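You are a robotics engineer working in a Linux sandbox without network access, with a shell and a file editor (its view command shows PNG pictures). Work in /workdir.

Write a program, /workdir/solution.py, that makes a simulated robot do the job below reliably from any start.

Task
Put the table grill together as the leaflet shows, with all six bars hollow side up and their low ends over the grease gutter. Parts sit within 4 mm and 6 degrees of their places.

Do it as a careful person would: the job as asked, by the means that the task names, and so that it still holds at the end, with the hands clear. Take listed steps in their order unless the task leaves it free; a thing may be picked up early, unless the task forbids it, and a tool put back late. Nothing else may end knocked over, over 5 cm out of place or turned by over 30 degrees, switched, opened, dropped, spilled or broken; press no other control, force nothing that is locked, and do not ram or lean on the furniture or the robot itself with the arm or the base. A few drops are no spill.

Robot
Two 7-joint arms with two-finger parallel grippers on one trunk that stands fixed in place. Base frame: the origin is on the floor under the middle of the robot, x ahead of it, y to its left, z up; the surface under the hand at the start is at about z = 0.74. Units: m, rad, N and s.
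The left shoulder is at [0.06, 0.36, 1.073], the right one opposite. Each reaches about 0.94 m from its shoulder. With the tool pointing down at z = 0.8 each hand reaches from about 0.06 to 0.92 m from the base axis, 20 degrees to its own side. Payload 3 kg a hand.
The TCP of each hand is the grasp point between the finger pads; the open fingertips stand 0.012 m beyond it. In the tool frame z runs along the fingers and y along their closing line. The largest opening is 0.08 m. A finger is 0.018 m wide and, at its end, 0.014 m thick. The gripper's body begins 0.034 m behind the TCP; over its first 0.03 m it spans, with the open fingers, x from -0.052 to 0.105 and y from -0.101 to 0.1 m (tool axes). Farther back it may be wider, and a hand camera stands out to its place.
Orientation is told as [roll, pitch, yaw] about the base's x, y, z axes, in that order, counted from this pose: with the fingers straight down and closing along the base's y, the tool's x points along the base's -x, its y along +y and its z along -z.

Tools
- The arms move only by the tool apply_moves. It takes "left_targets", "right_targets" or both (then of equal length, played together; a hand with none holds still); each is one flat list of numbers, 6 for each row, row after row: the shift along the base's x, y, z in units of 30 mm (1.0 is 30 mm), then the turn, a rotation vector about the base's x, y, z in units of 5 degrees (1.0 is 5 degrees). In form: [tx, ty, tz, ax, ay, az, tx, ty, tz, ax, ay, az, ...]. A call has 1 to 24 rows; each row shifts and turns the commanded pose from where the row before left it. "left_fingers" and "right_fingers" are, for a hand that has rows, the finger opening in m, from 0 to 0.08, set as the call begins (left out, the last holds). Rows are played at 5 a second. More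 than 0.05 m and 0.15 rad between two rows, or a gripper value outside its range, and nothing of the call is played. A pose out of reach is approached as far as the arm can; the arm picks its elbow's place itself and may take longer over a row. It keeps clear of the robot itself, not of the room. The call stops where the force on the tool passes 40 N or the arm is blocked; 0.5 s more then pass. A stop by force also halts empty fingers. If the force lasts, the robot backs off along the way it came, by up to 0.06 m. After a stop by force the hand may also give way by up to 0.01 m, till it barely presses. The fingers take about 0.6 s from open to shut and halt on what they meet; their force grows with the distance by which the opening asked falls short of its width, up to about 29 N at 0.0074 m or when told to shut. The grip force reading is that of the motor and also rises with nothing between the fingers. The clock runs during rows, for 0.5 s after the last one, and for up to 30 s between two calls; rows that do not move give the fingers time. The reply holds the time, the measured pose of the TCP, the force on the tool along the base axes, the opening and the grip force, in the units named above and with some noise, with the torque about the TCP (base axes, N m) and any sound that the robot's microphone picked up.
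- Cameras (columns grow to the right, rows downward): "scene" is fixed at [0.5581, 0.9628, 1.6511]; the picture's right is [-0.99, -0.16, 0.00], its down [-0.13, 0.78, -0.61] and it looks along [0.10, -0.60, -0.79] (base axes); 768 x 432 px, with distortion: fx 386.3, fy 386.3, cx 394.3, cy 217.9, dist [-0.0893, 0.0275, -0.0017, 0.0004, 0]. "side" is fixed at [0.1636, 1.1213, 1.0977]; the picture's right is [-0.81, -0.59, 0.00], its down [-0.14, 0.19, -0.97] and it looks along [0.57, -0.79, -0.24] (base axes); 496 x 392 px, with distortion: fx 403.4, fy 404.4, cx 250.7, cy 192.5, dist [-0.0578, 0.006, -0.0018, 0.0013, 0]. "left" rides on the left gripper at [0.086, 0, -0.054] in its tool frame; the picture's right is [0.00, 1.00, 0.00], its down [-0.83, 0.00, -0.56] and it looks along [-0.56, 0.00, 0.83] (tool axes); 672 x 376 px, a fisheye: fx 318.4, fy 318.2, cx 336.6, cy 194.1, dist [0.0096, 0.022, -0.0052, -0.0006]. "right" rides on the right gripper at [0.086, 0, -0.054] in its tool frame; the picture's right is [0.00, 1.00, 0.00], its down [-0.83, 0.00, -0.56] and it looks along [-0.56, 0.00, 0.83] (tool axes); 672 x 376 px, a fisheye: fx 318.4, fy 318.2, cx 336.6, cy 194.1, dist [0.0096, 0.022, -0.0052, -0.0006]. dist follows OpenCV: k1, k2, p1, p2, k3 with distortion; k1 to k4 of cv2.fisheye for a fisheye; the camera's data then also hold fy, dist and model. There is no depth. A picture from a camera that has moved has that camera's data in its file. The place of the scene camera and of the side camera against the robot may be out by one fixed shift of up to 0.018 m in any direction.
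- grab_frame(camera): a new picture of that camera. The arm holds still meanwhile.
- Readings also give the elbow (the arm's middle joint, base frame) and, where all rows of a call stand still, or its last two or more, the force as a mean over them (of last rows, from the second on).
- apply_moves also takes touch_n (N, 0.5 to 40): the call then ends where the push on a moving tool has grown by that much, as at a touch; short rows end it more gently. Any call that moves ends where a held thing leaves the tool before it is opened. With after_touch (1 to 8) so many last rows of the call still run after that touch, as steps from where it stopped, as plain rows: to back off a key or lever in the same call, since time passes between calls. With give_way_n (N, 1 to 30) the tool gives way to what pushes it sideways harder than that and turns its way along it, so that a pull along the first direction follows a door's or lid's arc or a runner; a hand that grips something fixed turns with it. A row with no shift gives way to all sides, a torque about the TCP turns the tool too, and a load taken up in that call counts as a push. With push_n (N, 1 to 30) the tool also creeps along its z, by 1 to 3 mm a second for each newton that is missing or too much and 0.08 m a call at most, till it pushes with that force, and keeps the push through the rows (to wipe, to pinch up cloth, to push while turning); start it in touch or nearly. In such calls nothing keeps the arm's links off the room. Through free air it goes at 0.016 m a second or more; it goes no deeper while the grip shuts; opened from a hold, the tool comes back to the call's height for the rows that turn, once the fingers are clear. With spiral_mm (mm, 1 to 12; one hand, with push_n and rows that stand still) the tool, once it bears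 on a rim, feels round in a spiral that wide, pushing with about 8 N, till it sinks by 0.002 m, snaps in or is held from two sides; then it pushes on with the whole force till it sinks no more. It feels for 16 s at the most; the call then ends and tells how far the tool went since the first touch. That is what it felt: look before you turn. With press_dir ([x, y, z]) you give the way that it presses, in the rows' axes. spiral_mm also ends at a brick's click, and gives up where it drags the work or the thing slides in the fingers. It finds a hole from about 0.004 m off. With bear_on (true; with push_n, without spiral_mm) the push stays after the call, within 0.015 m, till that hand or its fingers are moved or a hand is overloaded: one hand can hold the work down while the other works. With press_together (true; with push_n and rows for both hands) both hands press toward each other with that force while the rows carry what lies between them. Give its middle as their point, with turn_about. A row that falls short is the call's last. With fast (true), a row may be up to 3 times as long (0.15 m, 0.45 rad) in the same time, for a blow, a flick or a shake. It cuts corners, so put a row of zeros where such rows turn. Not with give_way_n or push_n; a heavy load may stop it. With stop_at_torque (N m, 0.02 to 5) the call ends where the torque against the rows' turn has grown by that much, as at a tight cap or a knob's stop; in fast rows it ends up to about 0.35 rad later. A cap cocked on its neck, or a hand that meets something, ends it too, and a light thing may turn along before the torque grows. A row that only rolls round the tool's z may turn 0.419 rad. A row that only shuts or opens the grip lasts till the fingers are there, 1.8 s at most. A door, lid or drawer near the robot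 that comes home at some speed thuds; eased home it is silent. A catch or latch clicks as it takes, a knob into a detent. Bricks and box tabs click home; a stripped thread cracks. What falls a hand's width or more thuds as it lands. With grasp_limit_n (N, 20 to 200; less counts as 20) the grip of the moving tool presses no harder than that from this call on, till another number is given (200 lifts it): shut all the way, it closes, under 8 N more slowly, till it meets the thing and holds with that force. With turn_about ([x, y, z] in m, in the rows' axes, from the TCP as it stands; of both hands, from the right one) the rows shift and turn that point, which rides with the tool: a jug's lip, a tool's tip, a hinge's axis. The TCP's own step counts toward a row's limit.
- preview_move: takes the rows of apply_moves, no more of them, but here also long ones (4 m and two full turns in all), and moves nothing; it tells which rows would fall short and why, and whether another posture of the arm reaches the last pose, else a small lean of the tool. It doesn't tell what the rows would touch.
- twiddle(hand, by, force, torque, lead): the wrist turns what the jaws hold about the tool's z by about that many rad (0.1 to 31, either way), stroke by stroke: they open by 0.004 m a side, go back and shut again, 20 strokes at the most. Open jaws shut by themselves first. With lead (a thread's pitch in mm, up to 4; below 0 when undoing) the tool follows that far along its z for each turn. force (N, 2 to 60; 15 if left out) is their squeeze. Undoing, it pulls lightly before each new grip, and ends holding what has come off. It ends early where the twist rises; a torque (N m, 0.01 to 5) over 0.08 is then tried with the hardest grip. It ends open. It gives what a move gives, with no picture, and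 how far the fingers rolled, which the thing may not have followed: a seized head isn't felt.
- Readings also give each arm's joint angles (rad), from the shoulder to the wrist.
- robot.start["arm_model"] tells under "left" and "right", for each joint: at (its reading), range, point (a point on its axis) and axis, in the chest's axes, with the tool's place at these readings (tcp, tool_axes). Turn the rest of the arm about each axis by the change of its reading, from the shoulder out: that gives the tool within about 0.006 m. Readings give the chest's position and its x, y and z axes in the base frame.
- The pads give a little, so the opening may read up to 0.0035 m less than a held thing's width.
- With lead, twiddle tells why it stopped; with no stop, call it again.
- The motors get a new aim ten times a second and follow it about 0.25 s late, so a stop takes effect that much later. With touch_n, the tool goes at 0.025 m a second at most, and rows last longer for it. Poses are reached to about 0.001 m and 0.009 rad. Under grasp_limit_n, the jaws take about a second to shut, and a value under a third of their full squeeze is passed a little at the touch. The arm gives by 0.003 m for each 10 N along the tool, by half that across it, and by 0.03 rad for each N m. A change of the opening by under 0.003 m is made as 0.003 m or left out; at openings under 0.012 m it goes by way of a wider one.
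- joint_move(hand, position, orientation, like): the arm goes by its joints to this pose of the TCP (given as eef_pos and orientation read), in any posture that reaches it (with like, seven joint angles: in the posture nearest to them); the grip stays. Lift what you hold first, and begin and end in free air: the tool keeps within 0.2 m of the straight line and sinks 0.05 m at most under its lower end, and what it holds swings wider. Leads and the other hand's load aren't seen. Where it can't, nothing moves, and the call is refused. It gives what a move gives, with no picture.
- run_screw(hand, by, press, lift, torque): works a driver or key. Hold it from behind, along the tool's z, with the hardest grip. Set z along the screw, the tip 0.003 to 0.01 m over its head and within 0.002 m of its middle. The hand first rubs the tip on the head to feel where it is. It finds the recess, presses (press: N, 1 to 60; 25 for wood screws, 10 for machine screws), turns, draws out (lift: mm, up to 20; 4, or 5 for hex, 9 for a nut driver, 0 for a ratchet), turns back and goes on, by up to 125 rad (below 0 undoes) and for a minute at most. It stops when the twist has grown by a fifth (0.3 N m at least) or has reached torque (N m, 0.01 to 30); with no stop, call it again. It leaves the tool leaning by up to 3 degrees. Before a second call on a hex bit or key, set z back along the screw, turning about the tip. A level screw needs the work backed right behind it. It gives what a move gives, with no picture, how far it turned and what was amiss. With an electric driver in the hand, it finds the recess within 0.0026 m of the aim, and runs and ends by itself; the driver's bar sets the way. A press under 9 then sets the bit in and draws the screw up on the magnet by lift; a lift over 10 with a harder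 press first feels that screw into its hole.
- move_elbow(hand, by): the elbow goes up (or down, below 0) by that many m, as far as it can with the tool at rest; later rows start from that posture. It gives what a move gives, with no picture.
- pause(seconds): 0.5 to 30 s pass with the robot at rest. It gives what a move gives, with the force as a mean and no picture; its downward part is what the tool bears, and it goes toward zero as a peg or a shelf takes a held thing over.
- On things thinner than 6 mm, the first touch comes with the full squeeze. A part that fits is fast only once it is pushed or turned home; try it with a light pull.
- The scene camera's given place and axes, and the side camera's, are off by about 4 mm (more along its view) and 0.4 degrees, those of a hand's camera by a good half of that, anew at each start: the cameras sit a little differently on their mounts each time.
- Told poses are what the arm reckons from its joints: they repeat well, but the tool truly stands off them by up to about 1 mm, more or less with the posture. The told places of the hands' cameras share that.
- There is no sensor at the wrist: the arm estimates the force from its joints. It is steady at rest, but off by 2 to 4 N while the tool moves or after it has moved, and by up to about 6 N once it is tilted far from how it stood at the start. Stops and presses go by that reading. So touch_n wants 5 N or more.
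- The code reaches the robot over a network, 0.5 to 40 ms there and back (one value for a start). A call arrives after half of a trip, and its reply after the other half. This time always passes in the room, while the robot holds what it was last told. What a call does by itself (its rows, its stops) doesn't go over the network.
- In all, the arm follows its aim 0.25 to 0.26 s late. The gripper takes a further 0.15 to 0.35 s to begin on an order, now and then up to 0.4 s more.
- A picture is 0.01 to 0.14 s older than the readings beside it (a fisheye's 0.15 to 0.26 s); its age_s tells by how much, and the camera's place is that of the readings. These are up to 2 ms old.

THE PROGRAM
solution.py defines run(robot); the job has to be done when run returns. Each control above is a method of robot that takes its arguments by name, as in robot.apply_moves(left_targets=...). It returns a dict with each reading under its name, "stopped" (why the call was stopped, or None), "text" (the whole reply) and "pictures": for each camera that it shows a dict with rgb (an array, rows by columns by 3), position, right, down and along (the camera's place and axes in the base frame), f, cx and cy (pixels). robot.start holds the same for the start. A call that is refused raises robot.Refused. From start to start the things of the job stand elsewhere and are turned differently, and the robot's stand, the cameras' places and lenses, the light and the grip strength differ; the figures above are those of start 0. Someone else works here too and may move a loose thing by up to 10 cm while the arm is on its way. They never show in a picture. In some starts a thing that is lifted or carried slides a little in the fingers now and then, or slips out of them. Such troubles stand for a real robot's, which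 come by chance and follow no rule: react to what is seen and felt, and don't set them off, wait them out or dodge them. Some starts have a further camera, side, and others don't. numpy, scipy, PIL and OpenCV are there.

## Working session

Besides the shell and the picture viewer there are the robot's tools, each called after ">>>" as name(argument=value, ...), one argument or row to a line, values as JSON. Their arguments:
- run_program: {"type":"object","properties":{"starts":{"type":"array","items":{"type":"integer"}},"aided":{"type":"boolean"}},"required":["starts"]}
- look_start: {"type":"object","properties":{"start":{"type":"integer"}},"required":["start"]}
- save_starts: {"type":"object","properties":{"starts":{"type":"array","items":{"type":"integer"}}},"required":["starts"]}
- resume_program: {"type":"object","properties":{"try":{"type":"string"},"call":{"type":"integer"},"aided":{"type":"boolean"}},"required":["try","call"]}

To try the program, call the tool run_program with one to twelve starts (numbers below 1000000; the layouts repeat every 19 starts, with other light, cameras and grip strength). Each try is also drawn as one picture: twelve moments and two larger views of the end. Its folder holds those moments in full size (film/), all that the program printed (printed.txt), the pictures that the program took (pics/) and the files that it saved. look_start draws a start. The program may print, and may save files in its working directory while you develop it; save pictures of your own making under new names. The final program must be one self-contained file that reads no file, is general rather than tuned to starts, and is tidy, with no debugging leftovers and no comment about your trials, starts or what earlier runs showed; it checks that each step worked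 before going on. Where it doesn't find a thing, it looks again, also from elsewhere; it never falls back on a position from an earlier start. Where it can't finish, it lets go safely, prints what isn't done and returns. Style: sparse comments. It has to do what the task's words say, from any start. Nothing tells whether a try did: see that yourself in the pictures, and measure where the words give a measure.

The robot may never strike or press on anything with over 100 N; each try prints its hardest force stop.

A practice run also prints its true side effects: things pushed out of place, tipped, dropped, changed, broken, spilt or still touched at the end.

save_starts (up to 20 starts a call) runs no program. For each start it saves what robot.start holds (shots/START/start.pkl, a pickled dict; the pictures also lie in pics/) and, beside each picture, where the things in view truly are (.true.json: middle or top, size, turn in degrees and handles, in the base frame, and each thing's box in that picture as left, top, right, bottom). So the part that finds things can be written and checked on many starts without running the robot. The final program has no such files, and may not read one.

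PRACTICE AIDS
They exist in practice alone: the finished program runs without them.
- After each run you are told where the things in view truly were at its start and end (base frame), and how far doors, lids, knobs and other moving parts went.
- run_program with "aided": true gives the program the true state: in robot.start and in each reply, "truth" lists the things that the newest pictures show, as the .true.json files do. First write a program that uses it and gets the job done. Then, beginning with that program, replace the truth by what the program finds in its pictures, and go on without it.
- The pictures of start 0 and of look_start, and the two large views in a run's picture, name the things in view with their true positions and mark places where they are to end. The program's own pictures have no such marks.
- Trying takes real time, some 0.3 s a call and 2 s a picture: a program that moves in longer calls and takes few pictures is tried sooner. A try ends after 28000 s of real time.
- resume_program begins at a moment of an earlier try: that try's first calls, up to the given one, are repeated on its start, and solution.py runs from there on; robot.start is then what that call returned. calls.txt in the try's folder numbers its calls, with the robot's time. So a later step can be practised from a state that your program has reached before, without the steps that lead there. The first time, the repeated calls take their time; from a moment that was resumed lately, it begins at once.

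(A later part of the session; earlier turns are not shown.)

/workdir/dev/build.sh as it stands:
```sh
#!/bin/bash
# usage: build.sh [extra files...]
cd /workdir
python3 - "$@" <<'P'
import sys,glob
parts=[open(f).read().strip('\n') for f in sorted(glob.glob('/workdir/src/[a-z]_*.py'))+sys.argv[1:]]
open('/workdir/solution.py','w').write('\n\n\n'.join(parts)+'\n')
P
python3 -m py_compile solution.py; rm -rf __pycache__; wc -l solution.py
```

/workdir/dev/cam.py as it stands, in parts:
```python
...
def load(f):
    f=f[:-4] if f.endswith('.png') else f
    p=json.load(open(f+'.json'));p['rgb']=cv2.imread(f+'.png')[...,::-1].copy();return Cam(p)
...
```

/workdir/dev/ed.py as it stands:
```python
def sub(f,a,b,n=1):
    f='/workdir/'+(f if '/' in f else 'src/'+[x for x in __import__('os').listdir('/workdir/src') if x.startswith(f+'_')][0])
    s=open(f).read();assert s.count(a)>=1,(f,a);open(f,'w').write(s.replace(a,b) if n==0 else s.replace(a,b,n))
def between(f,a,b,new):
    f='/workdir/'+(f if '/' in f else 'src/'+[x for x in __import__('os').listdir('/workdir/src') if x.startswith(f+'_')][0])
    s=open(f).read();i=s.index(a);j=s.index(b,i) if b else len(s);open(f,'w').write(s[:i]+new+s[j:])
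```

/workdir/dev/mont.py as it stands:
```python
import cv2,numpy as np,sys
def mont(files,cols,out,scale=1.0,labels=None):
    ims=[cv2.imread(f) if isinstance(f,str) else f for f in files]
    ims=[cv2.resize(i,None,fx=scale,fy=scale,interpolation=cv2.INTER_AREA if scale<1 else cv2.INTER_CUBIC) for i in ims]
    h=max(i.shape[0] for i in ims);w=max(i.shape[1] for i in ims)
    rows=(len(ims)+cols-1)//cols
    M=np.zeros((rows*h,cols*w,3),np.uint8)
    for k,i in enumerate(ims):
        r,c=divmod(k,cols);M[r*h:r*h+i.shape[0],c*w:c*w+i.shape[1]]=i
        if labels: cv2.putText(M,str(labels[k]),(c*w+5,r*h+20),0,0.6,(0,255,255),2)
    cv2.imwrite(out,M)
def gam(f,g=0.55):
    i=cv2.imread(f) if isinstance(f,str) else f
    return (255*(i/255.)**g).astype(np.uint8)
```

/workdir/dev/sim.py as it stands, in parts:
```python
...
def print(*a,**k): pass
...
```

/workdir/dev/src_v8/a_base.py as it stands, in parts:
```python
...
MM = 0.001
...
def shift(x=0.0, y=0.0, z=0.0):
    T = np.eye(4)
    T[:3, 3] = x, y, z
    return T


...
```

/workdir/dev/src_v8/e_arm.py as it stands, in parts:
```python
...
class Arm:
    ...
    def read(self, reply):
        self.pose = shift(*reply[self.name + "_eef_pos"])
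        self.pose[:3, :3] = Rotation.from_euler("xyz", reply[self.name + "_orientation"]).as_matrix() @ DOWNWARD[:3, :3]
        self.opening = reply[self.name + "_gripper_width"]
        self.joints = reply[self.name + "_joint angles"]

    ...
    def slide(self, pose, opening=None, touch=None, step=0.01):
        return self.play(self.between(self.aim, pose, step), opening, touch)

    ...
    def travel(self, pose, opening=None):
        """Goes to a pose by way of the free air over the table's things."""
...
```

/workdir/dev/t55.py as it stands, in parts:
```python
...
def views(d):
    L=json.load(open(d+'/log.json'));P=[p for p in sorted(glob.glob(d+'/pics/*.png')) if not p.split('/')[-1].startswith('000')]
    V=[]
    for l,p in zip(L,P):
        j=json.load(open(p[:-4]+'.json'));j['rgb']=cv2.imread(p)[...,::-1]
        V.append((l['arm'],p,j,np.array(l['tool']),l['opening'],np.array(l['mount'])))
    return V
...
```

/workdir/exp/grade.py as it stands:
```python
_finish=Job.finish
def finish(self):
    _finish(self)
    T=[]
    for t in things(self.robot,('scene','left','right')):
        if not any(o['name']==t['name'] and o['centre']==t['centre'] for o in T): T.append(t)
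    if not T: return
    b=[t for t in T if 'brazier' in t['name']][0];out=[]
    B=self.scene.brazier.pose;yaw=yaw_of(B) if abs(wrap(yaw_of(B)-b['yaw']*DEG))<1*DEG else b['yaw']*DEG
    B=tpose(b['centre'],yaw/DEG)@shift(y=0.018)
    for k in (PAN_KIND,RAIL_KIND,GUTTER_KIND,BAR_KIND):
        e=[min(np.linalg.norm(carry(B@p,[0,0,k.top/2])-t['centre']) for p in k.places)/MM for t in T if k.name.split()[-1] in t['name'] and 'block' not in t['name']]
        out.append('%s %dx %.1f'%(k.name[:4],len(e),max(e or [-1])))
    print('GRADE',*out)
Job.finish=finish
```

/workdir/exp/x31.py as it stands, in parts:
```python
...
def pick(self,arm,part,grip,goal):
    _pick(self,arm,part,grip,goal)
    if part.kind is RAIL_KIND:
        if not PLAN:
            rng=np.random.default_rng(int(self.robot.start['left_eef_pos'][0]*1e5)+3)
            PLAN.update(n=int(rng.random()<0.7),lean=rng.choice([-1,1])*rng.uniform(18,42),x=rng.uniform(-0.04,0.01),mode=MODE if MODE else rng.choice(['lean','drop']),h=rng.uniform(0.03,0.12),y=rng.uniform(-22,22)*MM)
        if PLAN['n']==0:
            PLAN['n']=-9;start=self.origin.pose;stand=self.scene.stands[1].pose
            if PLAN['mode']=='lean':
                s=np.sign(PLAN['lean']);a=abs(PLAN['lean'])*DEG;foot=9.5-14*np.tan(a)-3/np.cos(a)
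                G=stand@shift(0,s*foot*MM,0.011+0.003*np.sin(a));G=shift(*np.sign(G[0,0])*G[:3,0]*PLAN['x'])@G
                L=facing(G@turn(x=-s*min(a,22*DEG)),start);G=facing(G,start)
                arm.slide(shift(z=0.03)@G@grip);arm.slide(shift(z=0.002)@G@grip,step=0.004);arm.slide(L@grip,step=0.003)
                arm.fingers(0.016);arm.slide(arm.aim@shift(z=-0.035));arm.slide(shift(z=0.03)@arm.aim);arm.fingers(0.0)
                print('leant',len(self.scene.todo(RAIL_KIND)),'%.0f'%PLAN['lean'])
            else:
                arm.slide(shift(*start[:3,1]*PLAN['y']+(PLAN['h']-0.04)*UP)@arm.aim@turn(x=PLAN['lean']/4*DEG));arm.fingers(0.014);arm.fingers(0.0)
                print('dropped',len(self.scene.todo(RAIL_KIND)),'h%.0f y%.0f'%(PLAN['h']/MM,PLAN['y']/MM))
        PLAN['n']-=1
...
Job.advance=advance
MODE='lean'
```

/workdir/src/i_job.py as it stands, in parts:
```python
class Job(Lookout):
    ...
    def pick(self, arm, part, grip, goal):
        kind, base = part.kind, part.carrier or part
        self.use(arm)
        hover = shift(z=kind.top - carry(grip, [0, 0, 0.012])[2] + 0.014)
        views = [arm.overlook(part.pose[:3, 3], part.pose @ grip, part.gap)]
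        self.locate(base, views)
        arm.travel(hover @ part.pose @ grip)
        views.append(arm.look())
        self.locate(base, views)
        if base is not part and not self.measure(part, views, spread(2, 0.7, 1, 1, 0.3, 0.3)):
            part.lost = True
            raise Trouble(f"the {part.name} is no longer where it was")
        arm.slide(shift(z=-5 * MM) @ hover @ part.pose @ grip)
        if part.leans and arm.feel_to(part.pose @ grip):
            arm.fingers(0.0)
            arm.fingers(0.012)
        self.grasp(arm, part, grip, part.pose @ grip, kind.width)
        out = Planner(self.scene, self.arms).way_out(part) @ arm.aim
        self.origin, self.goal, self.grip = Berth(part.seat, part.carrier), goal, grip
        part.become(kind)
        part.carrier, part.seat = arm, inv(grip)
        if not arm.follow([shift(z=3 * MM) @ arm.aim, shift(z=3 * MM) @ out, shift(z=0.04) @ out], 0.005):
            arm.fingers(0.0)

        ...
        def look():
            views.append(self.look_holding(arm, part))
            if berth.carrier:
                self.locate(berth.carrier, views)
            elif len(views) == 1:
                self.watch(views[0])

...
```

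```bash
cd /workdir/runs; for s in 152 156 158; do echo == $s; grep -n -B9 'did not get hold' 088_start$s/trace.txt | grep -v 'fit \|truth' | cut -c1-190 | head -24; done
```

```text
== 152
364-       stopped 133 stopped in row 4 (left hand): the force on the tool changed by as much as was asked; the commanded pose now lies on the row's line, as far along as the tool got
365-       play 133 left STOP 7.0 miss [ -3.9  -5.1 -18.4] [-0.3 -0.1  0. ] F [ 0.5 -0.9  0.8] w 51.1
366-       stopped 134 stopped in row 2 (left hand): the force on the tool changed by as much as was asked; the commanded pose now lies on the row's line, as far along as the tool got
367-       play 134 left STOP 7.0 miss [ -3.5  -5.2 -18.3] [-0.1 -0.2 -0. ] F [-0.5 -1.1  2.6] w 51.1
368-       stopped 135 stopped in row 2 (left hand): the force on the tool changed by as much as was asked; the commanded pose now lies on the row's line, as far along as the tool got
369-       play 135 left STOP 7.0 miss [ -3.9  -5.2 -18.1] [-0.1 -0.2 -0.1] F [ 1.9 -0.6  1.1] w 51.1
370-       stopped 136 stopped in row 2 (left hand): the force on the tool changed by as much as was asked; the commanded pose now lies on the row's line, as far along as the tool got
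371-       play 136 left STOP 7.0 miss [ -3.3  -5.1 -17.7] [-0.   0.  -0.2] F [ 0.2 -0.6  0.5] w 51.1
372:!! Trouble the fingers did not get hold of the rail
--
378-       play 143 left ok None miss [-0.7  1.4 -0.1] [ 0.3 -0.2 -0. ] F [-1.5 -1.4  1.3] w 51.1
379-       stopped 144 stopped in row 4 (left hand): the force on the tool changed by as much as was asked; the commanded pose now lies on the row's line, as far along as the tool got
380-       play 144 left STOP 7.0 miss [  3.4   4.9 -16.5] [0.1 0.2 0.1] F [ 1.5 -0.3  2.3] w 51.1
381-       stopped 145 stopped in row 2 (left hand): the force on the tool changed by as much as was asked; the commanded pose now lies on the row's line, as far along as the tool got
382-       play 145 left STOP 7.0 miss [  2.8   5.3 -16.2] [ 0.4  0.1 -0.1] F [ 0.3 -0.7  1.2] w 51.1
383-       stopped 146 stopped in row 2 (left hand): the force on the tool changed by as much as was asked; the commanded pose now lies on the row's line, as far along as the tool got
384-       play 146 left STOP 7.0 miss [  2.5   5.1 -16.4] [0.1 0.2 0.1] F [0.8 1.2 1.8] w 51.1
385-       stopped 147 stopped in row 2 (left hand): the force on the tool changed by as much as was asked; the commanded pose now lies on the row's line, as far along as the tool got
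386-       play 147 left STOP 7.0 miss [  2.9   5.4 -16.4] [0.1 0.2 0.1] F [ 0.3 -0.8  2. ] w 51.1
387:!! Trouble the fingers did not get hold of the rail
--
407-       stopped 155 stopped in row 3 (left hand): the force on the tool changed by as much as was asked; the commanded pose now lies on the row's line, as far along as the tool got
408-       play 155 left STOP 7.0 miss [ -3.6  -5.6 -19. ] [-0.  -0.3  0.1] F [ 0.3  0.2 -0.1] w 51.1
409-       stopped 156 stopped in row 2 (left hand): the force on the tool changed by as much as was asked; the commanded pose now lies on the row's line, as far along as the tool got
== 156
282-       stopped 101 stopped in row 3 (left hand): the force on the tool changed by as much as was asked; the commanded pose now lies on the row's line, as far along as the tool got
283-       play 101 left STOP 7.0 miss [ -3.8   4.9 -18.1] [0. 0. 0.] F [-0.8 -0.3 -0.7] w 51.1
284-       stopped 102 stopped in row 1 (left hand): the force on the tool changed by as much as was asked; the commanded pose now lies on the row's line, as far along as the tool got
285-       play 102 left STOP 7.0 miss [ -3.7   5.1 -18.1] [ 0.1  0.  -0.1] F [-1.6 -0.2  0.5] w 51.1
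286-       stopped 103 stopped in row 2 (left hand): the force on the tool changed by as much as was asked; the commanded pose now lies on the row's line, as far along as the tool got
287-       play 103 left STOP 7.0 miss [ -3.6   5.2 -17.9] [ 0.   0.  -0.1] F [-0.4  1.1  0.1] w 51.1
288-       stopped 104 stopped in row 1 (left hand): the force on the tool changed by as much as was asked; the commanded pose now lies on the row's line, as far along as the tool got
289-       play 104 left STOP 7.0 miss [ -3.6   5.5 -18.1] [ 0.1  0.  -0.1] F [-0.6 -0.5  1.5] w 51.1
290:!! Trouble the fingers did not get hold of the rail
--
296-       stopped 112 stopped in row 3 (left hand): the force on the tool changed by as much as was asked; the commanded pose now lies on the row's line, as far along as the tool got
297-       play 112 left STOP 7.0 miss [  4.5  -5.4 -18.6] [-0.2  0.  -0.1] F [ 0.9 -1.6  1. ] w 51.1
298-       stopped 113 stopped in row 2 (left hand): the force on the tool changed by as much as was asked; the commanded pose now lies on the row's line, as far along as the tool got
299-       play 113 left STOP 7.0 miss [  3.9  -5.6 -18.7] [-0.4  0.1 -0.1] F [-0.2 -2.8  1.3] w 51.1
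300-       stopped 114 stopped in row 2 (left hand): the force on the tool changed by as much as was asked; the commanded pose now lies on the row's line, as far along as the tool got
301-       play 114 left STOP 7.0 miss [  4.1  -5.  -18.1] [-0.2  0.2 -0. ] F [-0.4 -2.8  2.2] w 51.3
302-       stopped 115 stopped in row 2 (left hand): the force on the tool changed by as much as was asked; the commanded pose now lies on the row's line, as far along as the tool got
303-       play 115 left STOP 7.0 miss [  4.1  -5.3 -16.7] [ 0.2 -0.4  0.2] F [ 0.7 -1.7 -1.6] w 51.3
304:!! Trouble the fingers did not get hold of the rail
== 158
322-       stopped 135 stopped in row 3 (left hand): the force on the tool changed by as much as was asked; the commanded pose now lies on the row's line, as far along as the tool got
323-       play 135 left STOP 7.0 miss [ -7.2   7.  -19.4] [-0.2 -0.   0. ] F [ 1.6  0.1 -1.8] w 51.0
324-       stopped 136 stopped in row 2 (left hand): the force on the tool changed by as much as was asked; the commanded pose now lies on the row's line, as far along as the tool got
325-       play 136 left STOP 7.0 miss [ -6.9   6.4 -19.1] [ 0.1 -0.1  0. ] F [ 0.9 -0.5 -2.1] w 51.0
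326-       stopped 137 stopped in row 2 (left hand): the force on the tool changed by as much as was asked; the commanded pose now lies on the row's line, as far along as the tool got
327-       play 137 left STOP 7.0 miss [ -6.3   6.2 -18.6] [ 0.1 -0.1  0. ] F [2.3 0.2 0.2] w 51.2
328-       stopped 138 stopped in row 2 (left hand): the force on the tool changed by as much as was asked; the commanded pose now lies on the row's line, as far along as the tool got
329-       play 138 left STOP 7.0 miss [ -6.9   5.5 -17.7] [ 0.3 -0.2  0. ] F [ 0.2 -0.7 -1. ] w 51.2
330:!! Trouble the fingers did not get hold of the rail
```

```bash
cd /workdir/runs; grep -n -A14 'has left' 088_start159/trace.txt | cut -c1-160 | head -20; tail -22 088_start159/trace.txt | cut -c1-160; ls 088_start159/pics | tail -12
```

```text
     fit rail+ v [30] d [5.6 8.7 2.4] [ 7.3 -0.3 -0.6] sup 0.67 n 165 m 1.34
     fit rail+ v [30] d [-5.5 -8.8  2.1] [-7.2  0.3 -0.6] sup 0.66 n 165 m 1.31
     fit rail+ v [30] d [10.  -5.5 12.8] [ 1.7 -0.6  0.3] sup 0.50 n 210 m 1.04
     fit rail+ v [30] d [-10.    5.5  12.7] [-1.7  0.5  0.4] sup 0.49 n 210 m 1.02
     fit rail+ v [30] d [ 4.9  3.1 -3.8] [-0.6 -1.1 -0.1] sup 0.48 n 166 m 0.86
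     fit rail+ v [30] d [-3.7 -5.1 -1. ] [-4.5  1.8 -0.5] sup 0.45 n 182 m 0.82
     fit rail+ v [30] d [ 5.5  1.5 -0.2] [-0.9 -0.1  0.4] sup 0.39 n 132 m 0.64
     fit rail+ v [30] d [-3.6 -1.2 -3.3] [3.5 0.5 0.2] sup 0.34 n 130 m 0.55
     fit rail+ v [30] d [-5.4 -0.8  4.6] [-0.2 -0.3  0.2] sup 0.40 n 116 m 0.65
     fit rail+ v [30] d [5.4 0.8 4.6] [0.2 0.3 0.2] sup 0.40 n 116 m 0.65
     fit rail+ v [30] d [ 2.  15.5  0.1] [-0.  -0.   0.6] sup 0.35 n 179 m 0.59
     fit rail+ v [30] d [ -2.  -15.5   0.1] [0.  0.  0.6] sup 0.35 n 179 m 0.59
     fit rail+ v [29] d [ 3.5 -0.9 -0.1] [ 0.   0.  -5.2] sup 0.54 n 203 m 0.88
     fit rail+ v [29] d [-3.5  0.9 -0.1] [-0.  -0.  -5.2] sup 0.54 n 203 m 0.88
     fit rail+ v [29] d [ 0.1  4.4 -0. ] [-0.  0. -5.] sup 0.45 n 167 m 0.72
     fit rail+ v [29] d [-0.1 -4.4 -0. ] [ 0. -0. -5.] sup 0.45 n 167 m 0.72
       play 105 left ok None miss [ 0.2 -0.7  0.5] [-0.   0.1 -0. ] F [-1.6  0.1 -1.5] w 80.0
     fit rail+ v [31] d [-1.5  6.   4.4] [ 4.9  0.6 -0.3] sup 0.78 n 145 m 1.35
     fit rail+ v [31] d [ 2.6 -5.9  6. ] [-5.3  1.2 -0.7] sup 0.84 n 134 m 1.68
arrange  call 106 t 298 cpu 39 q [ 0.2  0.8 -0.3  1.3  0.2  1.  -0.1] [-0.  -0.4 -0.4  2.5 -0.2  1.  -0.3]
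arrange  call 106 t 300 cpu 41 q [ 0.2  0.8 -0.3  1.3  0.2  1.  -0.1] [-0.  -0.4 -0.4  2.5 -0.2  1.  -0.3]
finish  call 106 t 301 cpu 42 q [ 0.2  0.8 -0.3  1.3  0.2  1.  -0.1] [-0.  -0.4 -0.4  2.5 -0.2  1.  -0.3]
128_left.json
128_left.png
130_left.json
130_left.png
132_left.json
132_left.png
135_scene.json
135_scene.png
136_left.json
136_left.png
137_right.json
137_right.png
```

```bash
cd /workdir/dev; python3 - <<'P'
from ed import *
sub('i','''        arm.travel(hover @ part.pose @ grip)
        views.append(arm.look())''','''        arm.travel(part.pose @ hover @ grip)
        views.append(arm.look())''')
sub('i','''arm.slide(shift(z=-5 * MM) @ hover @ part.pose @ grip)''','''arm.slide(part.pose @ shift(z=-5 * MM) @ hover @ grip)''')
from mont import *
d='/workdir/runs/088_start159/pics/'
mont([d+'128_left.png',d+'130_left.png',d+'132_left.png'],3,'m1.png',0.9)
P
python3 - <<'P'
import json,numpy as np
s=json.load(open('/workdir/runs/088_start159/snaps.json'))[-1]
for t in s['things'][:6]: print(t['carrier'],t['lost'],np.round(np.array(t['seat'])[:3].ravel(),3))
P
```

```text
None False [-0.056  0.998  0.     0.74  -0.998 -0.056  0.     0.123  0.    -0.
  1.     0.74 ]
None False [ 0.99   0.141 -0.     0.756 -0.141  0.99   0.    -0.217  0.    -0.
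  1.     0.74 ]
None False [ 0.997  0.082 -0.     0.863 -0.082  0.997  0.     0.344  0.    -0.
  1.     0.74 ]
0 False [-1.     0.003 -0.    -0.001 -0.003 -1.    -0.    -0.    -0.    -0.
  1.     0.024]
2 False [ 1.     0.     0.     0.     0.     1.     0.    -0.025  0.     0.
  1.     0.01 ]
None False [-0.997 -0.059 -0.049  0.888  0.059 -0.998  0.003  0.335 -0.049  0.
  0.999  0.746]
```

View /workdir/dev/m1.png

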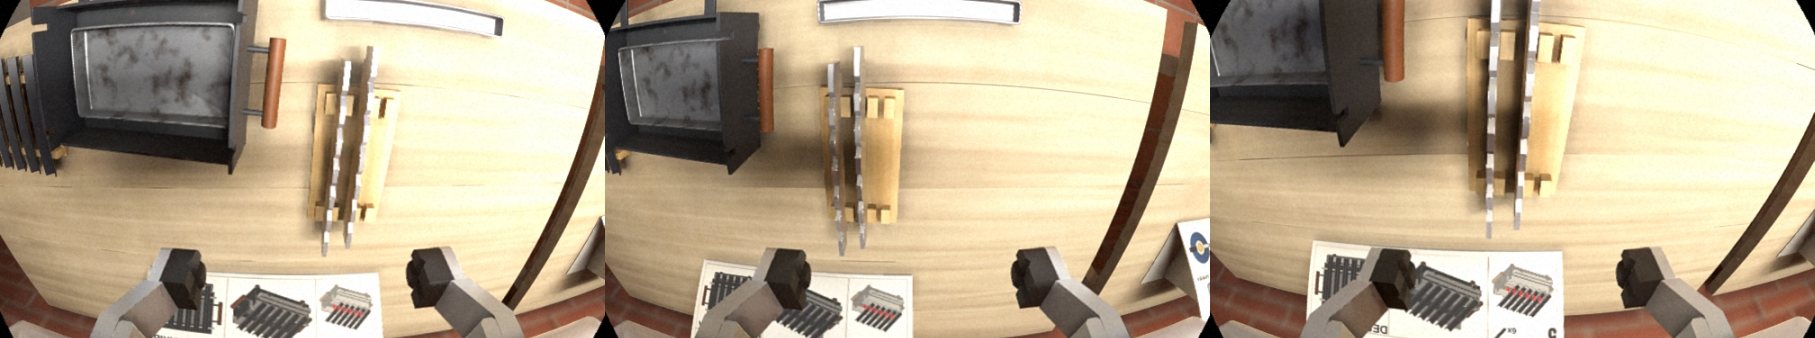

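```bash
cd /workdir; sed -i "s/^MODE='lean'/MODE=None/; s/mode=MODE if MODE else rng.choice(\['lean','drop'\])/mode='lean' if int(self.robot.start['left_eef_pos'][0]*1e5) in LEANT else 'drop'/" exp/x31.py; python3 - <<'P'
import re,glob
out=[]
for s in (152,156,158):
    t=open(f'/workdir/runs/088_start{s}/calls.txt').read()
    print(t[:200])
P
ls shots | head -50 | tr '\n' ' '
```

```text
1 0.1 s grab_frame
2 0.1 s grab_frame
3 3.8 s apply_moves
4 6.5 s apply_moves
5 6.5 s grab_frame
6 9.2 s apply_moves
7 9.2 s grab_frame
8 11.4 s apply_moves
9 11.4 s grab_frame
10 14.9 s apply_moves
1
1 0.1 s grab_frame
2 0.1 s grab_frame
3 3.7 s apply_moves
4 6.8 s apply_moves
5 6.8 s grab_frame
6 9.6 s apply_moves
7 9.6 s grab_frame
8 11.5 s apply_moves
9 11.6 s grab_frame
10 15.1 s apply_moves
1
1 0.1 s grab_frame
2 0.1 s grab_frame
3 3.2 s apply_moves
4 6.0 s apply_moves
5 6.0 s grab_frame
6 8.7 s apply_moves
7 8.8 s grab_frame
8 10.7 s apply_moves
9 10.7 s grab_frame
10 14.3 s apply_moves
1
0 1 10 11 12 13 14 15 16 17 18 19 2 20 24 26 3 366 38 389 4 45 5 6 64 7 8 9 
```

```bash
cd /workdir; sed -i "s/mode='lean' if int(self.robot.start\['left_eef_pos'\]\[0\]\*1e5) in LEANT else 'drop'/mode=MODE/; s/^MODE=None/MODE='lean'/" exp/x31.py; dev/build.sh exp/common.py exp/trace.py exp/grade.py exp/x31.py
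```

```text
1912 solution.py
```

>>> run_program(
  starts=[152,156,158],
  aided=true,
)

```text
start 152: the program ran to its end; ended at 343 s after 160 calls; force stops 0; side effects: none; picture: runs/089_start152/film.png
truly, at the start (base frame, m): table brazier middle [0.767, 0.216, 0.789], turned -84.0 degrees; coal pan middle [0.732, 0.678, 0.754], turned 143.0 degrees; grease gutter middle [0.57, 0.243, 0.75], turned -99.0 degrees; notched rail middle [0.802, 0.503, 0.771], turned 9.0 degrees; notched rail middle [0.81, 0.454, 0.771], turned 9.0 degrees; grill bar middle [0.696, -0.001, 0.769], turned -88.0 degrees; grill bar middle [0.697, -0.041, 0.769], turned -88.0 degrees; grill bar middle [0.698, -0.081, 0.769], turned -88.0 degrees; grill bar middle [0.699, -0.121, 0.769], turned -88.0 degrees; grill bar middle [0.701, -0.161, 0.769], turned -88.0 degrees; grill bar middle [0.702, -0.201, 0.769], turned -88.0 degrees; notched block middle [0.699, -0.101, 0.754], turned -88.0 degrees
truly, at the end (base frame, m): table brazier middle [0.767, 0.216, 0.789], turned -84.0 degrees; coal pan middle [0.784, 0.218, 0.778], turned 96.0 degrees; grease gutter middle [0.57, 0.243, 0.75], turned -99.0 degrees; notched rail middle [0.726, 0.211, 0.823], turned -84.0 degrees; notched rail middle [0.716, 0.393, 0.743], turned 6.0 degrees; grill bar middle [0.696, -0.001, 0.769], turned -88.0 degrees; grill bar middle [0.697, -0.041, 0.769], turned -88.0 degrees; grill bar middle [0.698, -0.081, 0.769], turned -88.0 degrees; grill bar middle [0.699, -0.121, 0.769], turned -88.0 degrees; grill bar middle [0.701, -0.161, 0.769], turned -88.0 degrees; grill bar middle [0.702, -0.201, 0.769], turned -88.0 degrees; slotted block middle [0.662, 0.467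, 0.752], turned -89.0 degrees
Trying again: the left arm was stopped on its way.
Trying again: the rail has left the fingers.
found flat z-1 None [0, 90]
leant 1 -20
Trying again: the rail has left the fingers.
found gap 51 z12 None [47, 90]
found flat z1 None [0, 90]
Trying again: the rail stand is no longer where it was.
Stopping: no arm can take a rail to its place.
GRADE coal 1x 1.1 rail 2x 198.4 gutt 1x 134.1 bar 6x 346.2
Not in place: 1 x rail, 1 x gutter, 6 x bar
real 385 cpu 71

start 156: the program ran to its end; ended at 362 s after 166 calls; force stops 0; side effects: none; picture: runs/089_start156/film.png
truly, at the start (base frame, m): table brazier middle [0.778, 0.216, 0.789], turned -87.0 degrees; coal pan middle [0.781, 0.685, 0.754], turned 149.0 degrees; grease gutter middle [0.634, 0.341, 0.75], turned -92.0 degrees; notched rail middle [0.779, 0.533, 0.771], turned -1.0 degrees; notched rail middle [0.778, 0.483, 0.771], turned -1.0 degrees; grill bar middle [0.685, -0.012, 0.769], turned -68.0 degrees; grill bar middle [0.701, -0.049, 0.769], turned -68.0 degrees; grill bar middle [0.716, -0.086, 0.769], turned -68.0 degrees; grill bar middle [0.731, -0.123, 0.769], turned -68.0 degrees; grill bar middle [0.746, -0.16, 0.769], turned -68.0 degrees; grill bar middle [0.762, -0.197, 0.769], turned -68.0 degrees; notched block middle [0.723, -0.104, 0.754], turned -68.0 degrees
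truly, at the end (base frame, m): table brazier middle [0.778, 0.216, 0.789], turned -87.0 degrees; coal pan middle [0.795, 0.218, 0.778], turned 94.0 degrees; grease gutter middle [0.634, 0.341, 0.75], turned -92.0 degrees; notched rail middle [0.736, 0.214, 0.823], turned -87.0 degrees; notched rail middle [0.856, 0.22, 0.831], turned -87.0 degrees; grill bar middle [0.685, -0.012, 0.769], turned -68.0 degrees; grill bar middle [0.701, -0.049, 0.769], turned -68.0 degrees; grill bar middle [0.716, -0.086, 0.769], turned -68.0 degrees; grill bar middle [0.731, -0.123, 0.769], turned -68.0 degrees; grill bar middle [0.746, -0.16, 0.769], turned -68.0 degrees; grill bar middle [0.762, -0.197, 0.769], turned -68.0 degrees
leant 1 -22
Trying again: the rail has left the fingers.
found gap 51 z12 None [0, 47]
Trying again: the left arm was stopped on its way.
Trying again: the rail has left the fingers.
found flat z24 None [0, 90]
Stopping: enough.
GRADE coal 1x 1.5 rail 2x 0.7 gutt 1x 155.2 bar 6x 333.6
Not in place: 1 x gutter, 6 x bar
real 419 cpu 51

start 158: the program ran to its end; ended at 339 s after 156 calls; force stops 0; side effects: none; picture: runs/089_start158/film.png
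truly, at the start (base frame, m): table brazier middle [0.789, 0.171, 0.789], turned -89.0 degrees; coal pan middle [0.681, 0.626, 0.754], turned -92.0 degrees; grease gutter middle [0.622, 0.167, 0.75], turned -78.0 degrees; notched rail middle [0.708, 0.441, 0.771], turned 5.0 degrees; notched rail middle [0.712, 0.391, 0.771], turned 5.0 degrees; grill bar middle [0.665, -0.055, 0.769], turned -78.0 degrees; grill bar middle [0.673, -0.095, 0.769], turned -78.0 degrees; grill bar middle [0.682, -0.134, 0.769], turned -78.0 degrees; grill bar middle [0.69, -0.173, 0.769], turned -78.0 degrees; grill bar middle [0.698, -0.212, 0.769], turned -78.0 degrees; grill bar middle [0.707, -0.251, 0.769], turned -78.0 degrees; slotted block middle [0.71, 0.416, 0.752], turned -85.0 degrees; notched block middle [0.686, -0.153, 0.754], turned -78.0 degrees
truly, at the end (base frame, m): table brazier middle [0.732, 0.153, 0.789], turned -89.0 degrees; coal pan middle [0.75, 0.154, 0.778], turned -88.0 degrees; grease gutter middle [0.55, 0.228, 0.75], turned -90.0 degrees; notched rail middle [0.809, 0.156, 0.831], turned -88.0 degrees; notched rail middle [0.689, 0.153, 0.823], turned -89.0 degrees; grill bar middle [0.665, -0.055, 0.769], turned -78.0 degrees; grill bar middle [0.673, -0.095, 0.769], turned -78.0 degrees; grill bar middle [0.682, -0.134, 0.769], turned -78.0 degrees; grill bar middle [0.69, -0.173, 0.769], turned -78.0 degrees; grill bar middle [0.698, -0.212, 0.769], turned -78.0 degrees; grill bar middle [0.707, -0.251, 0.769], turned -78.0 degrees
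leant 1 20
Trying again: the rail has left the fingers.
found gap 51 z12 None [0, 47]
Stopping: enough.
GRADE coal 1x 0.8 rail 2x 1.5 gutt 1x 139.0 bar 6x 325.1
Not in place: 1 x gutter, 6 x bar
real 366 cpu 47
```

```bash
cd /workdir; sed -i "s/^MODE='lean'/MODE='drop'/" exp/x31.py; dev/build.sh exp/common.py exp/trace.py exp/grade.py exp/x31.py
```

```text
1912 solution.py
```

>>> run_program(
  starts=[160,161,162,163,164,165,166,167],
  aided=true,
)

```text
start 160: the program ran to its end; ended at 419 s after 192 calls; force stops 0; side effects: none; picture: runs/090_start160/film.png
truly, at the start (base frame, m): table brazier middle [0.781, 0.201, 0.789], turned 0.0 degrees; coal pan middle [0.662, 0.708, 0.754], turned -67.0 degrees; grease gutter middle [0.711, 0.34, 0.75], turned -4.0 degrees; notched rail middle [0.785, 0.512, 0.771], turned 4.0 degrees; notched rail middle [0.788, 0.462, 0.771], turned 4.0 degrees; grill bar middle [0.639, -0.035, 0.769], turned -56.0 degrees; grill bar middle [0.661, -0.068, 0.769], turned -56.0 degrees; grill bar middle [0.683, -0.102, 0.769], turned -56.0 degrees; grill bar middle [0.706, -0.135, 0.769], turned -56.0 degrees; grill bar middle [0.728, -0.168, 0.769], turned -56.0 degrees; grill bar middle [0.75, -0.202, 0.769], turned -56.0 degrees; notched block middle [0.695, -0.118, 0.754], turned -56.0 degrees; slotted block middle [0.786, 0.487, 0.752], turned -86.0 degrees
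truly, at the end (base frame, m): table brazier middle [0.728, 0.145, 0.789], turned -1.0 degrees; coal pan middle [0.728, 0.163, 0.778], turned 0.0 degrees; grease gutter middle [0.711, 0.34, 0.75], turned -4.0 degrees; notched rail middle [0.785, 0.517, 0.785], turned 3.0 degrees; notched rail middle [0.73, 0.222, 0.831], turned -1.0 degrees; grill bar middle [0.639, -0.035, 0.769], turned -56.0 degrees; grill bar middle [0.661, -0.068, 0.769], turned -56.0 degrees; grill bar middle [0.683, -0.102, 0.769], turned -56.0 degrees; grill bar middle [0.706, -0.135, 0.769], turned -56.0 degrees; grill bar middle [0.728, -0.168, 0.769], turned -56.0 degrees; grill bar middle [0.75, -0.202, 0.769], turned -56.0 degrees
dropped 1 h102 y3
Trying again: the rail has left the fingers.
Stopping: the rail could not be found.
GRADE coal 1x 0.6 rail 2x 302.8 gutt 1x 282.9 bar 6x 360.6
Not in place: 1 x rail, 1 x gutter, 6 x bar
real 503 cpu 96

start 161: the program ran to its end; ended at 439 s after 199 calls; force stops 0; side effects: none; picture: runs/090_start161/film.png
truly, at the start (base frame, m): table brazier middle [0.813, 0.06, 0.789], turned -85.0 degrees; coal pan middle [0.749, 0.505, 0.754], turned 57.0 degrees; grease gutter middle [0.623, 0.169, 0.75], turned -86.0 degrees; notched rail middle [0.821, 0.329, 0.771], turned 6.0 degrees; notched rail middle [0.827, 0.279, 0.771], turned 6.0 degrees; grill bar middle [0.742, -0.182, 0.769], turned -95.0 degrees; grill bar middle [0.738, -0.222, 0.769], turned -95.0 degrees; grill bar middle [0.734, -0.262, 0.769], turned -95.0 degrees; grill bar middle [0.731, -0.301, 0.769], turned -95.0 degrees; grill bar middle [0.727, -0.341, 0.769], turned -95.0 degrees; grill bar middle [0.724, -0.381, 0.769], turned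 -95.0 degrees; notched block middle [0.733, -0.281, 0.754], turned -95.0 degrees; slotted block middle [0.824, 0.304, 0.752], turned -84.0 degrees
truly, at the end (base frame, m): table brazier middle [0.689, 0.05, 0.789], turned -85.0 degrees; coal pan middle [0.706, 0.052, 0.778], turned 95.0 degrees; grease gutter middle [0.602, 0.308, 0.75], turned -90.0 degrees; notched rail middle [0.819, 0.341, 0.785], turned 7.0 degrees; notched rail middle [0.827, 0.279, 0.771], turned 6.0 degrees; grill bar middle [0.742, -0.182, 0.769], turned -95.0 degrees; grill bar middle [0.738, -0.222, 0.769], turned -95.0 degrees; grill bar middle [0.734, -0.262, 0.769], turned -95.0 degrees; grill bar middle [0.731, -0.301, 0.769], turned -95.0 degrees; grill bar middle [0.727, -0.341, 0.769], turned -95.0 degrees; grill bar middle [0.724, -0.381, 0.769], turned -95.0 degrees
Trying again: the brazier is no longer where it was.
dropped 2 h55 y-9
Trying again: the rail has left the fingers.
Stopping: the rail could not be found.
GRADE coal 1x 1.1 rail 2x 292.0 gutt 1x 272.0 bar 6x 351.1
Not in place: 2 x rail, 1 x gutter, 6 x bar
real 521 cpu 104

start 162: the program ran to its end; ended at 460 s after 207 calls; force stops 0; side effects: none; picture: runs/090_start162/film.png
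truly, at the start (base frame, m): table brazier middle [0.823, 0.221, 0.789], turned 80.0 degrees; coal pan middle [0.765, 0.692, 0.754], turned 153.0 degrees; grease gutter middle [0.646, 0.213, 0.75], turned -92.0 degrees; notched rail middle [0.751, 0.51, 0.771], turned 3.0 degrees; notched rail middle [0.753, 0.46, 0.771], turned 3.0 degrees; grill bar middle [0.791, -0.05, 0.769], turned -120.0 degrees; grill bar middle [0.771, -0.084, 0.769], turned -120.0 degrees; grill bar middle [0.751, -0.119, 0.769], turned -120.0 degrees; grill bar middle [0.731, -0.154, 0.769], turned -120.0 degrees; grill bar middle [0.711, -0.188, 0.769], turned -120.0 degrees; grill bar middle [0.691, -0.223, 0.769], turned -120.0 degrees; notched block middle [0.741, -0.136, 0.754], turned -120.0 degrees
truly, at the end (base frame, m): table brazier middle [0.705, 0.207, 0.789], turned 81.0 degrees; coal pan middle [0.688, 0.209, 0.778], turned -99.0 degrees; grease gutter middle [0.603, 0.646, 0.75], turned -90.0 degrees; notched rail middle [0.747, 0.201, 0.823], turned -99.0 degrees; notched rail middle [0.629, 0.22, 0.831], turned -99.0 degrees; grill bar middle [0.791, -0.05, 0.769], turned -120.0 degrees; grill bar middle [0.771, -0.084, 0.769], turned -120.0 degrees; grill bar middle [0.751, -0.119, 0.769], turned -120.0 degrees; grill bar middle [0.731, -0.154, 0.769], turned -120.0 degrees; grill bar middle [0.711, -0.188, 0.769], turned -120.0 degrees; grill bar middle [0.691, -0.223, 0.769], turned -120.0 degrees
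dropped 2 h61 y17
Trying again: the rail has left the fingers.
found flat z6 None [105, 0]
found flat z-0 None [90, 0]
found flat z1 None [90, 0]
Stopping: enough.
GRADE coal 1x 1.2 rail 2x 1.5 gutt 1x 490.4 bar 6x 350.5
Not in place: 1 x gutter, 6 x bar
real 579 cpu 85

start 163: the program ran to its end; ended at 424 s after 184 calls; force stops 0; side effects: none; picture: runs/090_start163/film.png
truly, at the start (base frame, m): table brazier middle [0.737, 0.09, 0.789], turned -90.0 degrees; coal pan middle [0.755, 0.532, 0.754], turned 10.0 degrees; grease gutter middle [0.578, 0.156, 0.75], turned -101.0 degrees; notched rail middle [0.723, 0.372, 0.771], turned -5.0 degrees; notched rail middle [0.719, 0.322, 0.771], turned -5.0 degrees; grill bar middle [0.826, -0.196, 0.769], turned -123.0 degrees; grill bar middle [0.804, -0.229, 0.769], turned -123.0 degrees; grill bar middle [0.782, -0.263, 0.769], turned -123.0 degrees; grill bar middle [0.76, -0.296, 0.769], turned -123.0 degrees; grill bar middle [0.738, -0.33, 0.769], turned -123.0 degrees; grill bar middle [0.716, -0.363, 0.769], turned -123.0 degrees; slotted block middle [0.721, 0.347, 0.752], turned -95.0 degrees; notched block middle [0.771, -0.28, 0.754], turned -123.0 degrees
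truly, at the end (base frame, m): table brazier middle [0.737, 0.09, 0.789], turned -90.0 degrees; coal pan middle [0.755, 0.089, 0.778], turned -90.0 degrees; grease gutter middle [0.578, 0.156, 0.75], turned -101.0 degrees; notched rail middle [0.814, 0.09, 0.831], turned -90.0 degrees; notched rail middle [0.694, 0.089, 0.823], turned -90.0 degrees; grill bar middle [0.826, -0.196, 0.769], turned -123.0 degrees; grill bar middle [0.804, -0.229, 0.769], turned -123.0 degrees; grill bar middle [0.782, -0.263, 0.769], turned -123.0 degrees; grill bar middle [0.76, -0.296, 0.769], turned -123.0 degrees; grill bar middle [0.738, -0.33, 0.769], turned -123.0 degrees; grill bar middle [0.716, -0.363, 0.769], turned -123.0 degrees
dropped 1 h74 y-15
Trying again: the rail has left the fingers.
found flat z7 None [105, 0]
Trying again: the gutter is no longer where it was.
found flat z1 None [90, 0]
found flat z1 None [90, 0]
Stopping: enough.
GRADE coal 1x 1.2 rail 2x 1.3 gutt 1x 117.0 bar 6x 372.1
Not in place: 1 x gutter, 6 x bar
real 546 cpu 94

start 164: the program ran to its end; ended at 344 s after 157 calls; force stops 0; side effects: none; picture: runs/090_start164/film.png
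truly, at the start (base frame, m): table brazier middle [0.803, 0.229, 0.789], turned -93.0 degrees; coal pan middle [0.846, 0.674, 0.754], turned 50.0 degrees; grease gutter middle [0.574, -0.094, 0.75], turned -85.0 degrees; notched rail middle [0.674, 0.48, 0.771], turned 2.0 degrees; notched rail middle [0.675, 0.43, 0.771], turned 2.0 degrees; grill bar middle [0.721, 0.017, 0.769], turned -86.0 degrees; grill bar middle [0.723, -0.023, 0.769], turned -86.0 degrees; grill bar middle [0.726, -0.062, 0.769], turned -86.0 degrees; grill bar middle [0.729, -0.102, 0.769], turned -86.0 degrees; grill bar middle [0.731, -0.142, 0.769], turned -86.0 degrees; grill bar middle [0.734, -0.182, 0.769], turned -86.0 degrees; notched block middle [0.727, -0.082, 0.754], turned -86.0 degrees; slotted block middle [0.674, 0.455, 0.752], turned -88.0 degrees
truly, at the end (base frame, m): table brazier middle [0.605, 0.193, 0.789], turned -93.0 degrees; coal pan middle [0.622, 0.192, 0.778], turned 87.0 degrees; grease gutter middle [0.574, -0.094, 0.75], turned -85.0 degrees; notched rail middle [0.563, 0.196, 0.823], turned -93.0 degrees; notched rail middle [0.682, 0.19, 0.831], turned -93.0 degrees; grill bar middle [0.721, 0.017, 0.769], turned -86.0 degrees; grill bar middle [0.723, -0.023, 0.769], turned -86.0 degrees; grill bar middle [0.726, -0.062, 0.769], turned -86.0 degrees; grill bar middle [0.729, -0.102, 0.769], turned -86.0 degrees; grill bar middle [0.731, -0.142, 0.769], turned -86.0 degrees; grill bar middle [0.734, -0.182, 0.769], turned -86.0 degrees; slotted block middle [0.675, 0.455, 0.752], turned -89.0 degrees
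dropped 1 h58 y-7
Trying again: the rail has left the fingers.
found flat z25 None [0, 90]
Stopping: enough.
GRADE coal 1x 1.1 rail 2x 1.4 gutt 1x 301.0 bar 6x 321.7
Not in place: 1 x gutter, 6 x bar
real 428 cpu 45

start 165: the program ran to its end; ended at 294 s after 138 calls; force stops 0; side effects: none; picture: runs/090_start165/film.png
truly, at the start (base frame, m): table brazier middle [0.818, 0.103, 0.789], turned -87.0 degrees; coal pan middle [0.717, 0.582, 0.754], turned 70.0 degrees; grease gutter middle [0.569, 0.17, 0.75], turned -92.0 degrees; notched rail middle [0.781, 0.374, 0.771], turned 9.0 degrees; notched rail middle [0.789, 0.325, 0.771], turned 9.0 degrees; grill bar middle [0.62, -0.106, 0.769], turned -78.0 degrees; grill bar middle [0.628, -0.145, 0.769], turned -78.0 degrees; grill bar middle [0.636, -0.185, 0.769], turned -78.0 degrees; grill bar middle [0.644, -0.224, 0.769], turned -78.0 degrees; grill bar middle [0.652, -0.263, 0.769], turned -78.0 degrees; grill bar middle [0.66, -0.302, 0.769], turned -78.0 degrees; notched block middle [0.64, -0.204, 0.754], turned -78.0 degrees; slotted block middle [0.785, 0.349, 0.752], turned -81.0 degrees
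truly, at the end (base frame, m): table brazier middle [0.74, 0.085, 0.789], turned -87.0 degrees; coal pan middle [0.757, 0.086, 0.778], turned 93.0 degrees; grease gutter middle [0.569, 0.17, 0.75], turned -92.0 degrees; notched rail middle [0.818, 0.09, 0.831], turned -87.0 degrees; notched rail middle [0.698, 0.083, 0.823], turned -87.0 degrees; grill bar middle [0.62, -0.106, 0.769], turned -78.0 degrees; grill bar middle [0.628, -0.145, 0.769], turned -78.0 degrees; grill bar middle [0.636, -0.185, 0.769], turned -78.0 degrees; grill bar middle [0.644, -0.224, 0.769], turned -78.0 degrees; grill bar middle [0.652, -0.263, 0.769], turned -78.0 degrees; grill bar middle [0.66, -0.302, 0.769], turned -78.0 degrees
Trying again: the coal pan is no longer where it was.
dropped 1 h75 y15
Trying again: the rail has left the fingers.
found gap 18 z24 None [0, 0]
Stopping: enough.
GRADE coal 1x 1.1 rail 2x 1.2 gutt 1x 138.7 bar 6x 320.1
Not in place: 1 x gutter, 6 x bar
real 380 cpu 49

start 166: the program ran to its end; ended at 241 s after 116 calls; force stops 0; side effects: none; picture: runs/090_start166/film.png
truly, at the start (base frame, m): table brazier middle [0.743, 0.167, 0.789], turned -95.0 degrees; coal pan middle [0.788, 0.637, 0.754], turned 116.0 degrees; grease gutter middle [0.569, 0.191, 0.75], turned -93.0 degrees; notched rail middle [0.69, 0.423, 0.771], turned 2.0 degrees; notched rail middle [0.691, 0.373, 0.771], turned 2.0 degrees; grill bar middle [0.701, -0.059, 0.769], turned -112.0 degrees; grill bar middle [0.687, -0.096, 0.769], turned -112.0 degrees; grill bar middle [0.672, -0.133, 0.769], turned -112.0 degrees; grill bar middle [0.657, -0.171, 0.769], turned -112.0 degrees; grill bar middle [0.642, -0.208, 0.769], turned -112.0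 degrees; grill bar middle [0.628, -0.245, 0.769], turned -112.0 degrees; notched block middle [0.664, -0.152, 0.754], turned -112.0 degrees; slotted block middle [0.691, 0.398, 0.752], turned -88.0 degrees
truly, at the end (base frame, m): table brazier middle [0.743, 0.167, 0.789], turned -95.0 degrees; coal pan middle [0.761, 0.165, 0.778], turned 85.0 degrees; grease gutter middle [0.569, 0.189, 0.75], turned -93.0 degrees; notched rail middle [0.702, 0.172, 0.823], turned -95.0 degrees; notched rail middle [0.697, 0.326, 0.743], turned 1.0 degrees; grill bar middle [0.701, -0.059, 0.769], turned -112.0 degrees; grill bar middle [0.687, -0.096, 0.769], turned -112.0 degrees; grill bar middle [0.672, -0.133, 0.769], turned -112.0 degrees; grill bar middle [0.657, -0.171, 0.769], turned -112.0 degrees; grill bar middle [0.642, -0.208, 0.769], turned -112.0 degrees; grill bar middle [0.628, -0.245, 0.769], turned -112.0 degrees; slotted block middle [0.691, 0.398, 0.752], turned -88.0 degrees
dropped 1 h118 y10
Trying again: the rail has left the fingers.
found flat z-1 None [0, 90]
Stopping: no arm can take a rail to its place.
GRADE coal 1x 0.7 rail 2x 174.6 gutt 1x 110.1 bar 6x 349.5
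Not in place: 1 x rail, 1 x gutter, 6 x bar
real 305 cpu 46

start 167: the program ran to its end; ended at 298 s after 136 calls; force stops 0; side effects: none; picture: runs/090_start167/film.png
truly, at the start (base frame, m): table brazier middle [0.768, 0.149, 0.789], turned -179.0 degrees; coal pan middle [0.715, 0.683, 0.754], turned -110.0 degrees; grease gutter middle [0.665, 0.321, 0.75], turned -168.0 degrees; notched rail middle [0.666, 0.49, 0.771], turned 1.0 degrees; notched rail middle [0.667, 0.44, 0.771], turned 1.0 degrees; grill bar middle [0.731, -0.021, 0.769], turned -71.0 degrees; grill bar middle [0.744, -0.059, 0.769], turned -71.0 degrees; grill bar middle [0.757, -0.096, 0.769], turned -71.0 degrees; grill bar middle [0.77, -0.134, 0.769], turned -71.0 degrees; grill bar middle [0.783, -0.172, 0.769], turned -71.0 degrees; grill bar middle [0.796, -0.21, 0.769], turned -71.0 degrees; notched block middle [0.763, -0.115, 0.754], turned -71.0 degrees; slotted block middle [0.667, 0.465, 0.752], turned -89.0 degrees
truly, at the end (base frame, m): table brazier middle [0.768, 0.149, 0.789], turned -179.0 degrees; coal pan middle [0.769, 0.131, 0.778], turned -179.0 degrees; grease gutter middle [0.665, 0.321, 0.75], turned -168.0 degrees; notched rail middle [0.767, 0.191, 0.823], turned 2.0 degrees; notched rail middle [0.77, 0.071, 0.831], turned 1.0 degrees; grill bar middle [0.731, -0.021, 0.769], turned -71.0 degrees; grill bar middle [0.744, -0.059, 0.769], turned -71.0 degrees; grill bar middle [0.757, -0.096, 0.769], turned -71.0 degrees; grill bar middle [0.77, -0.134, 0.769], turned -71.0 degrees; grill bar middle [0.783, -0.172, 0.769], turned -71.0 degrees; grill bar middle [0.796, -0.21, 0.769], turned -71.0 degrees; slotted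 block middle [0.667, 0.465, 0.752], turned -89.0 degrees
dropped 1 h54 y1
Trying again: the rail has left the fingers.
found flat z24 None [0, 90]
Stopping: enough.
GRADE coal 1x 0.8 rail 2x 0.2 gutt 1x 147.3 bar 6x 362.4
Not in place: 1 x gutter, 6 x bar
real 394 cpu 49
```

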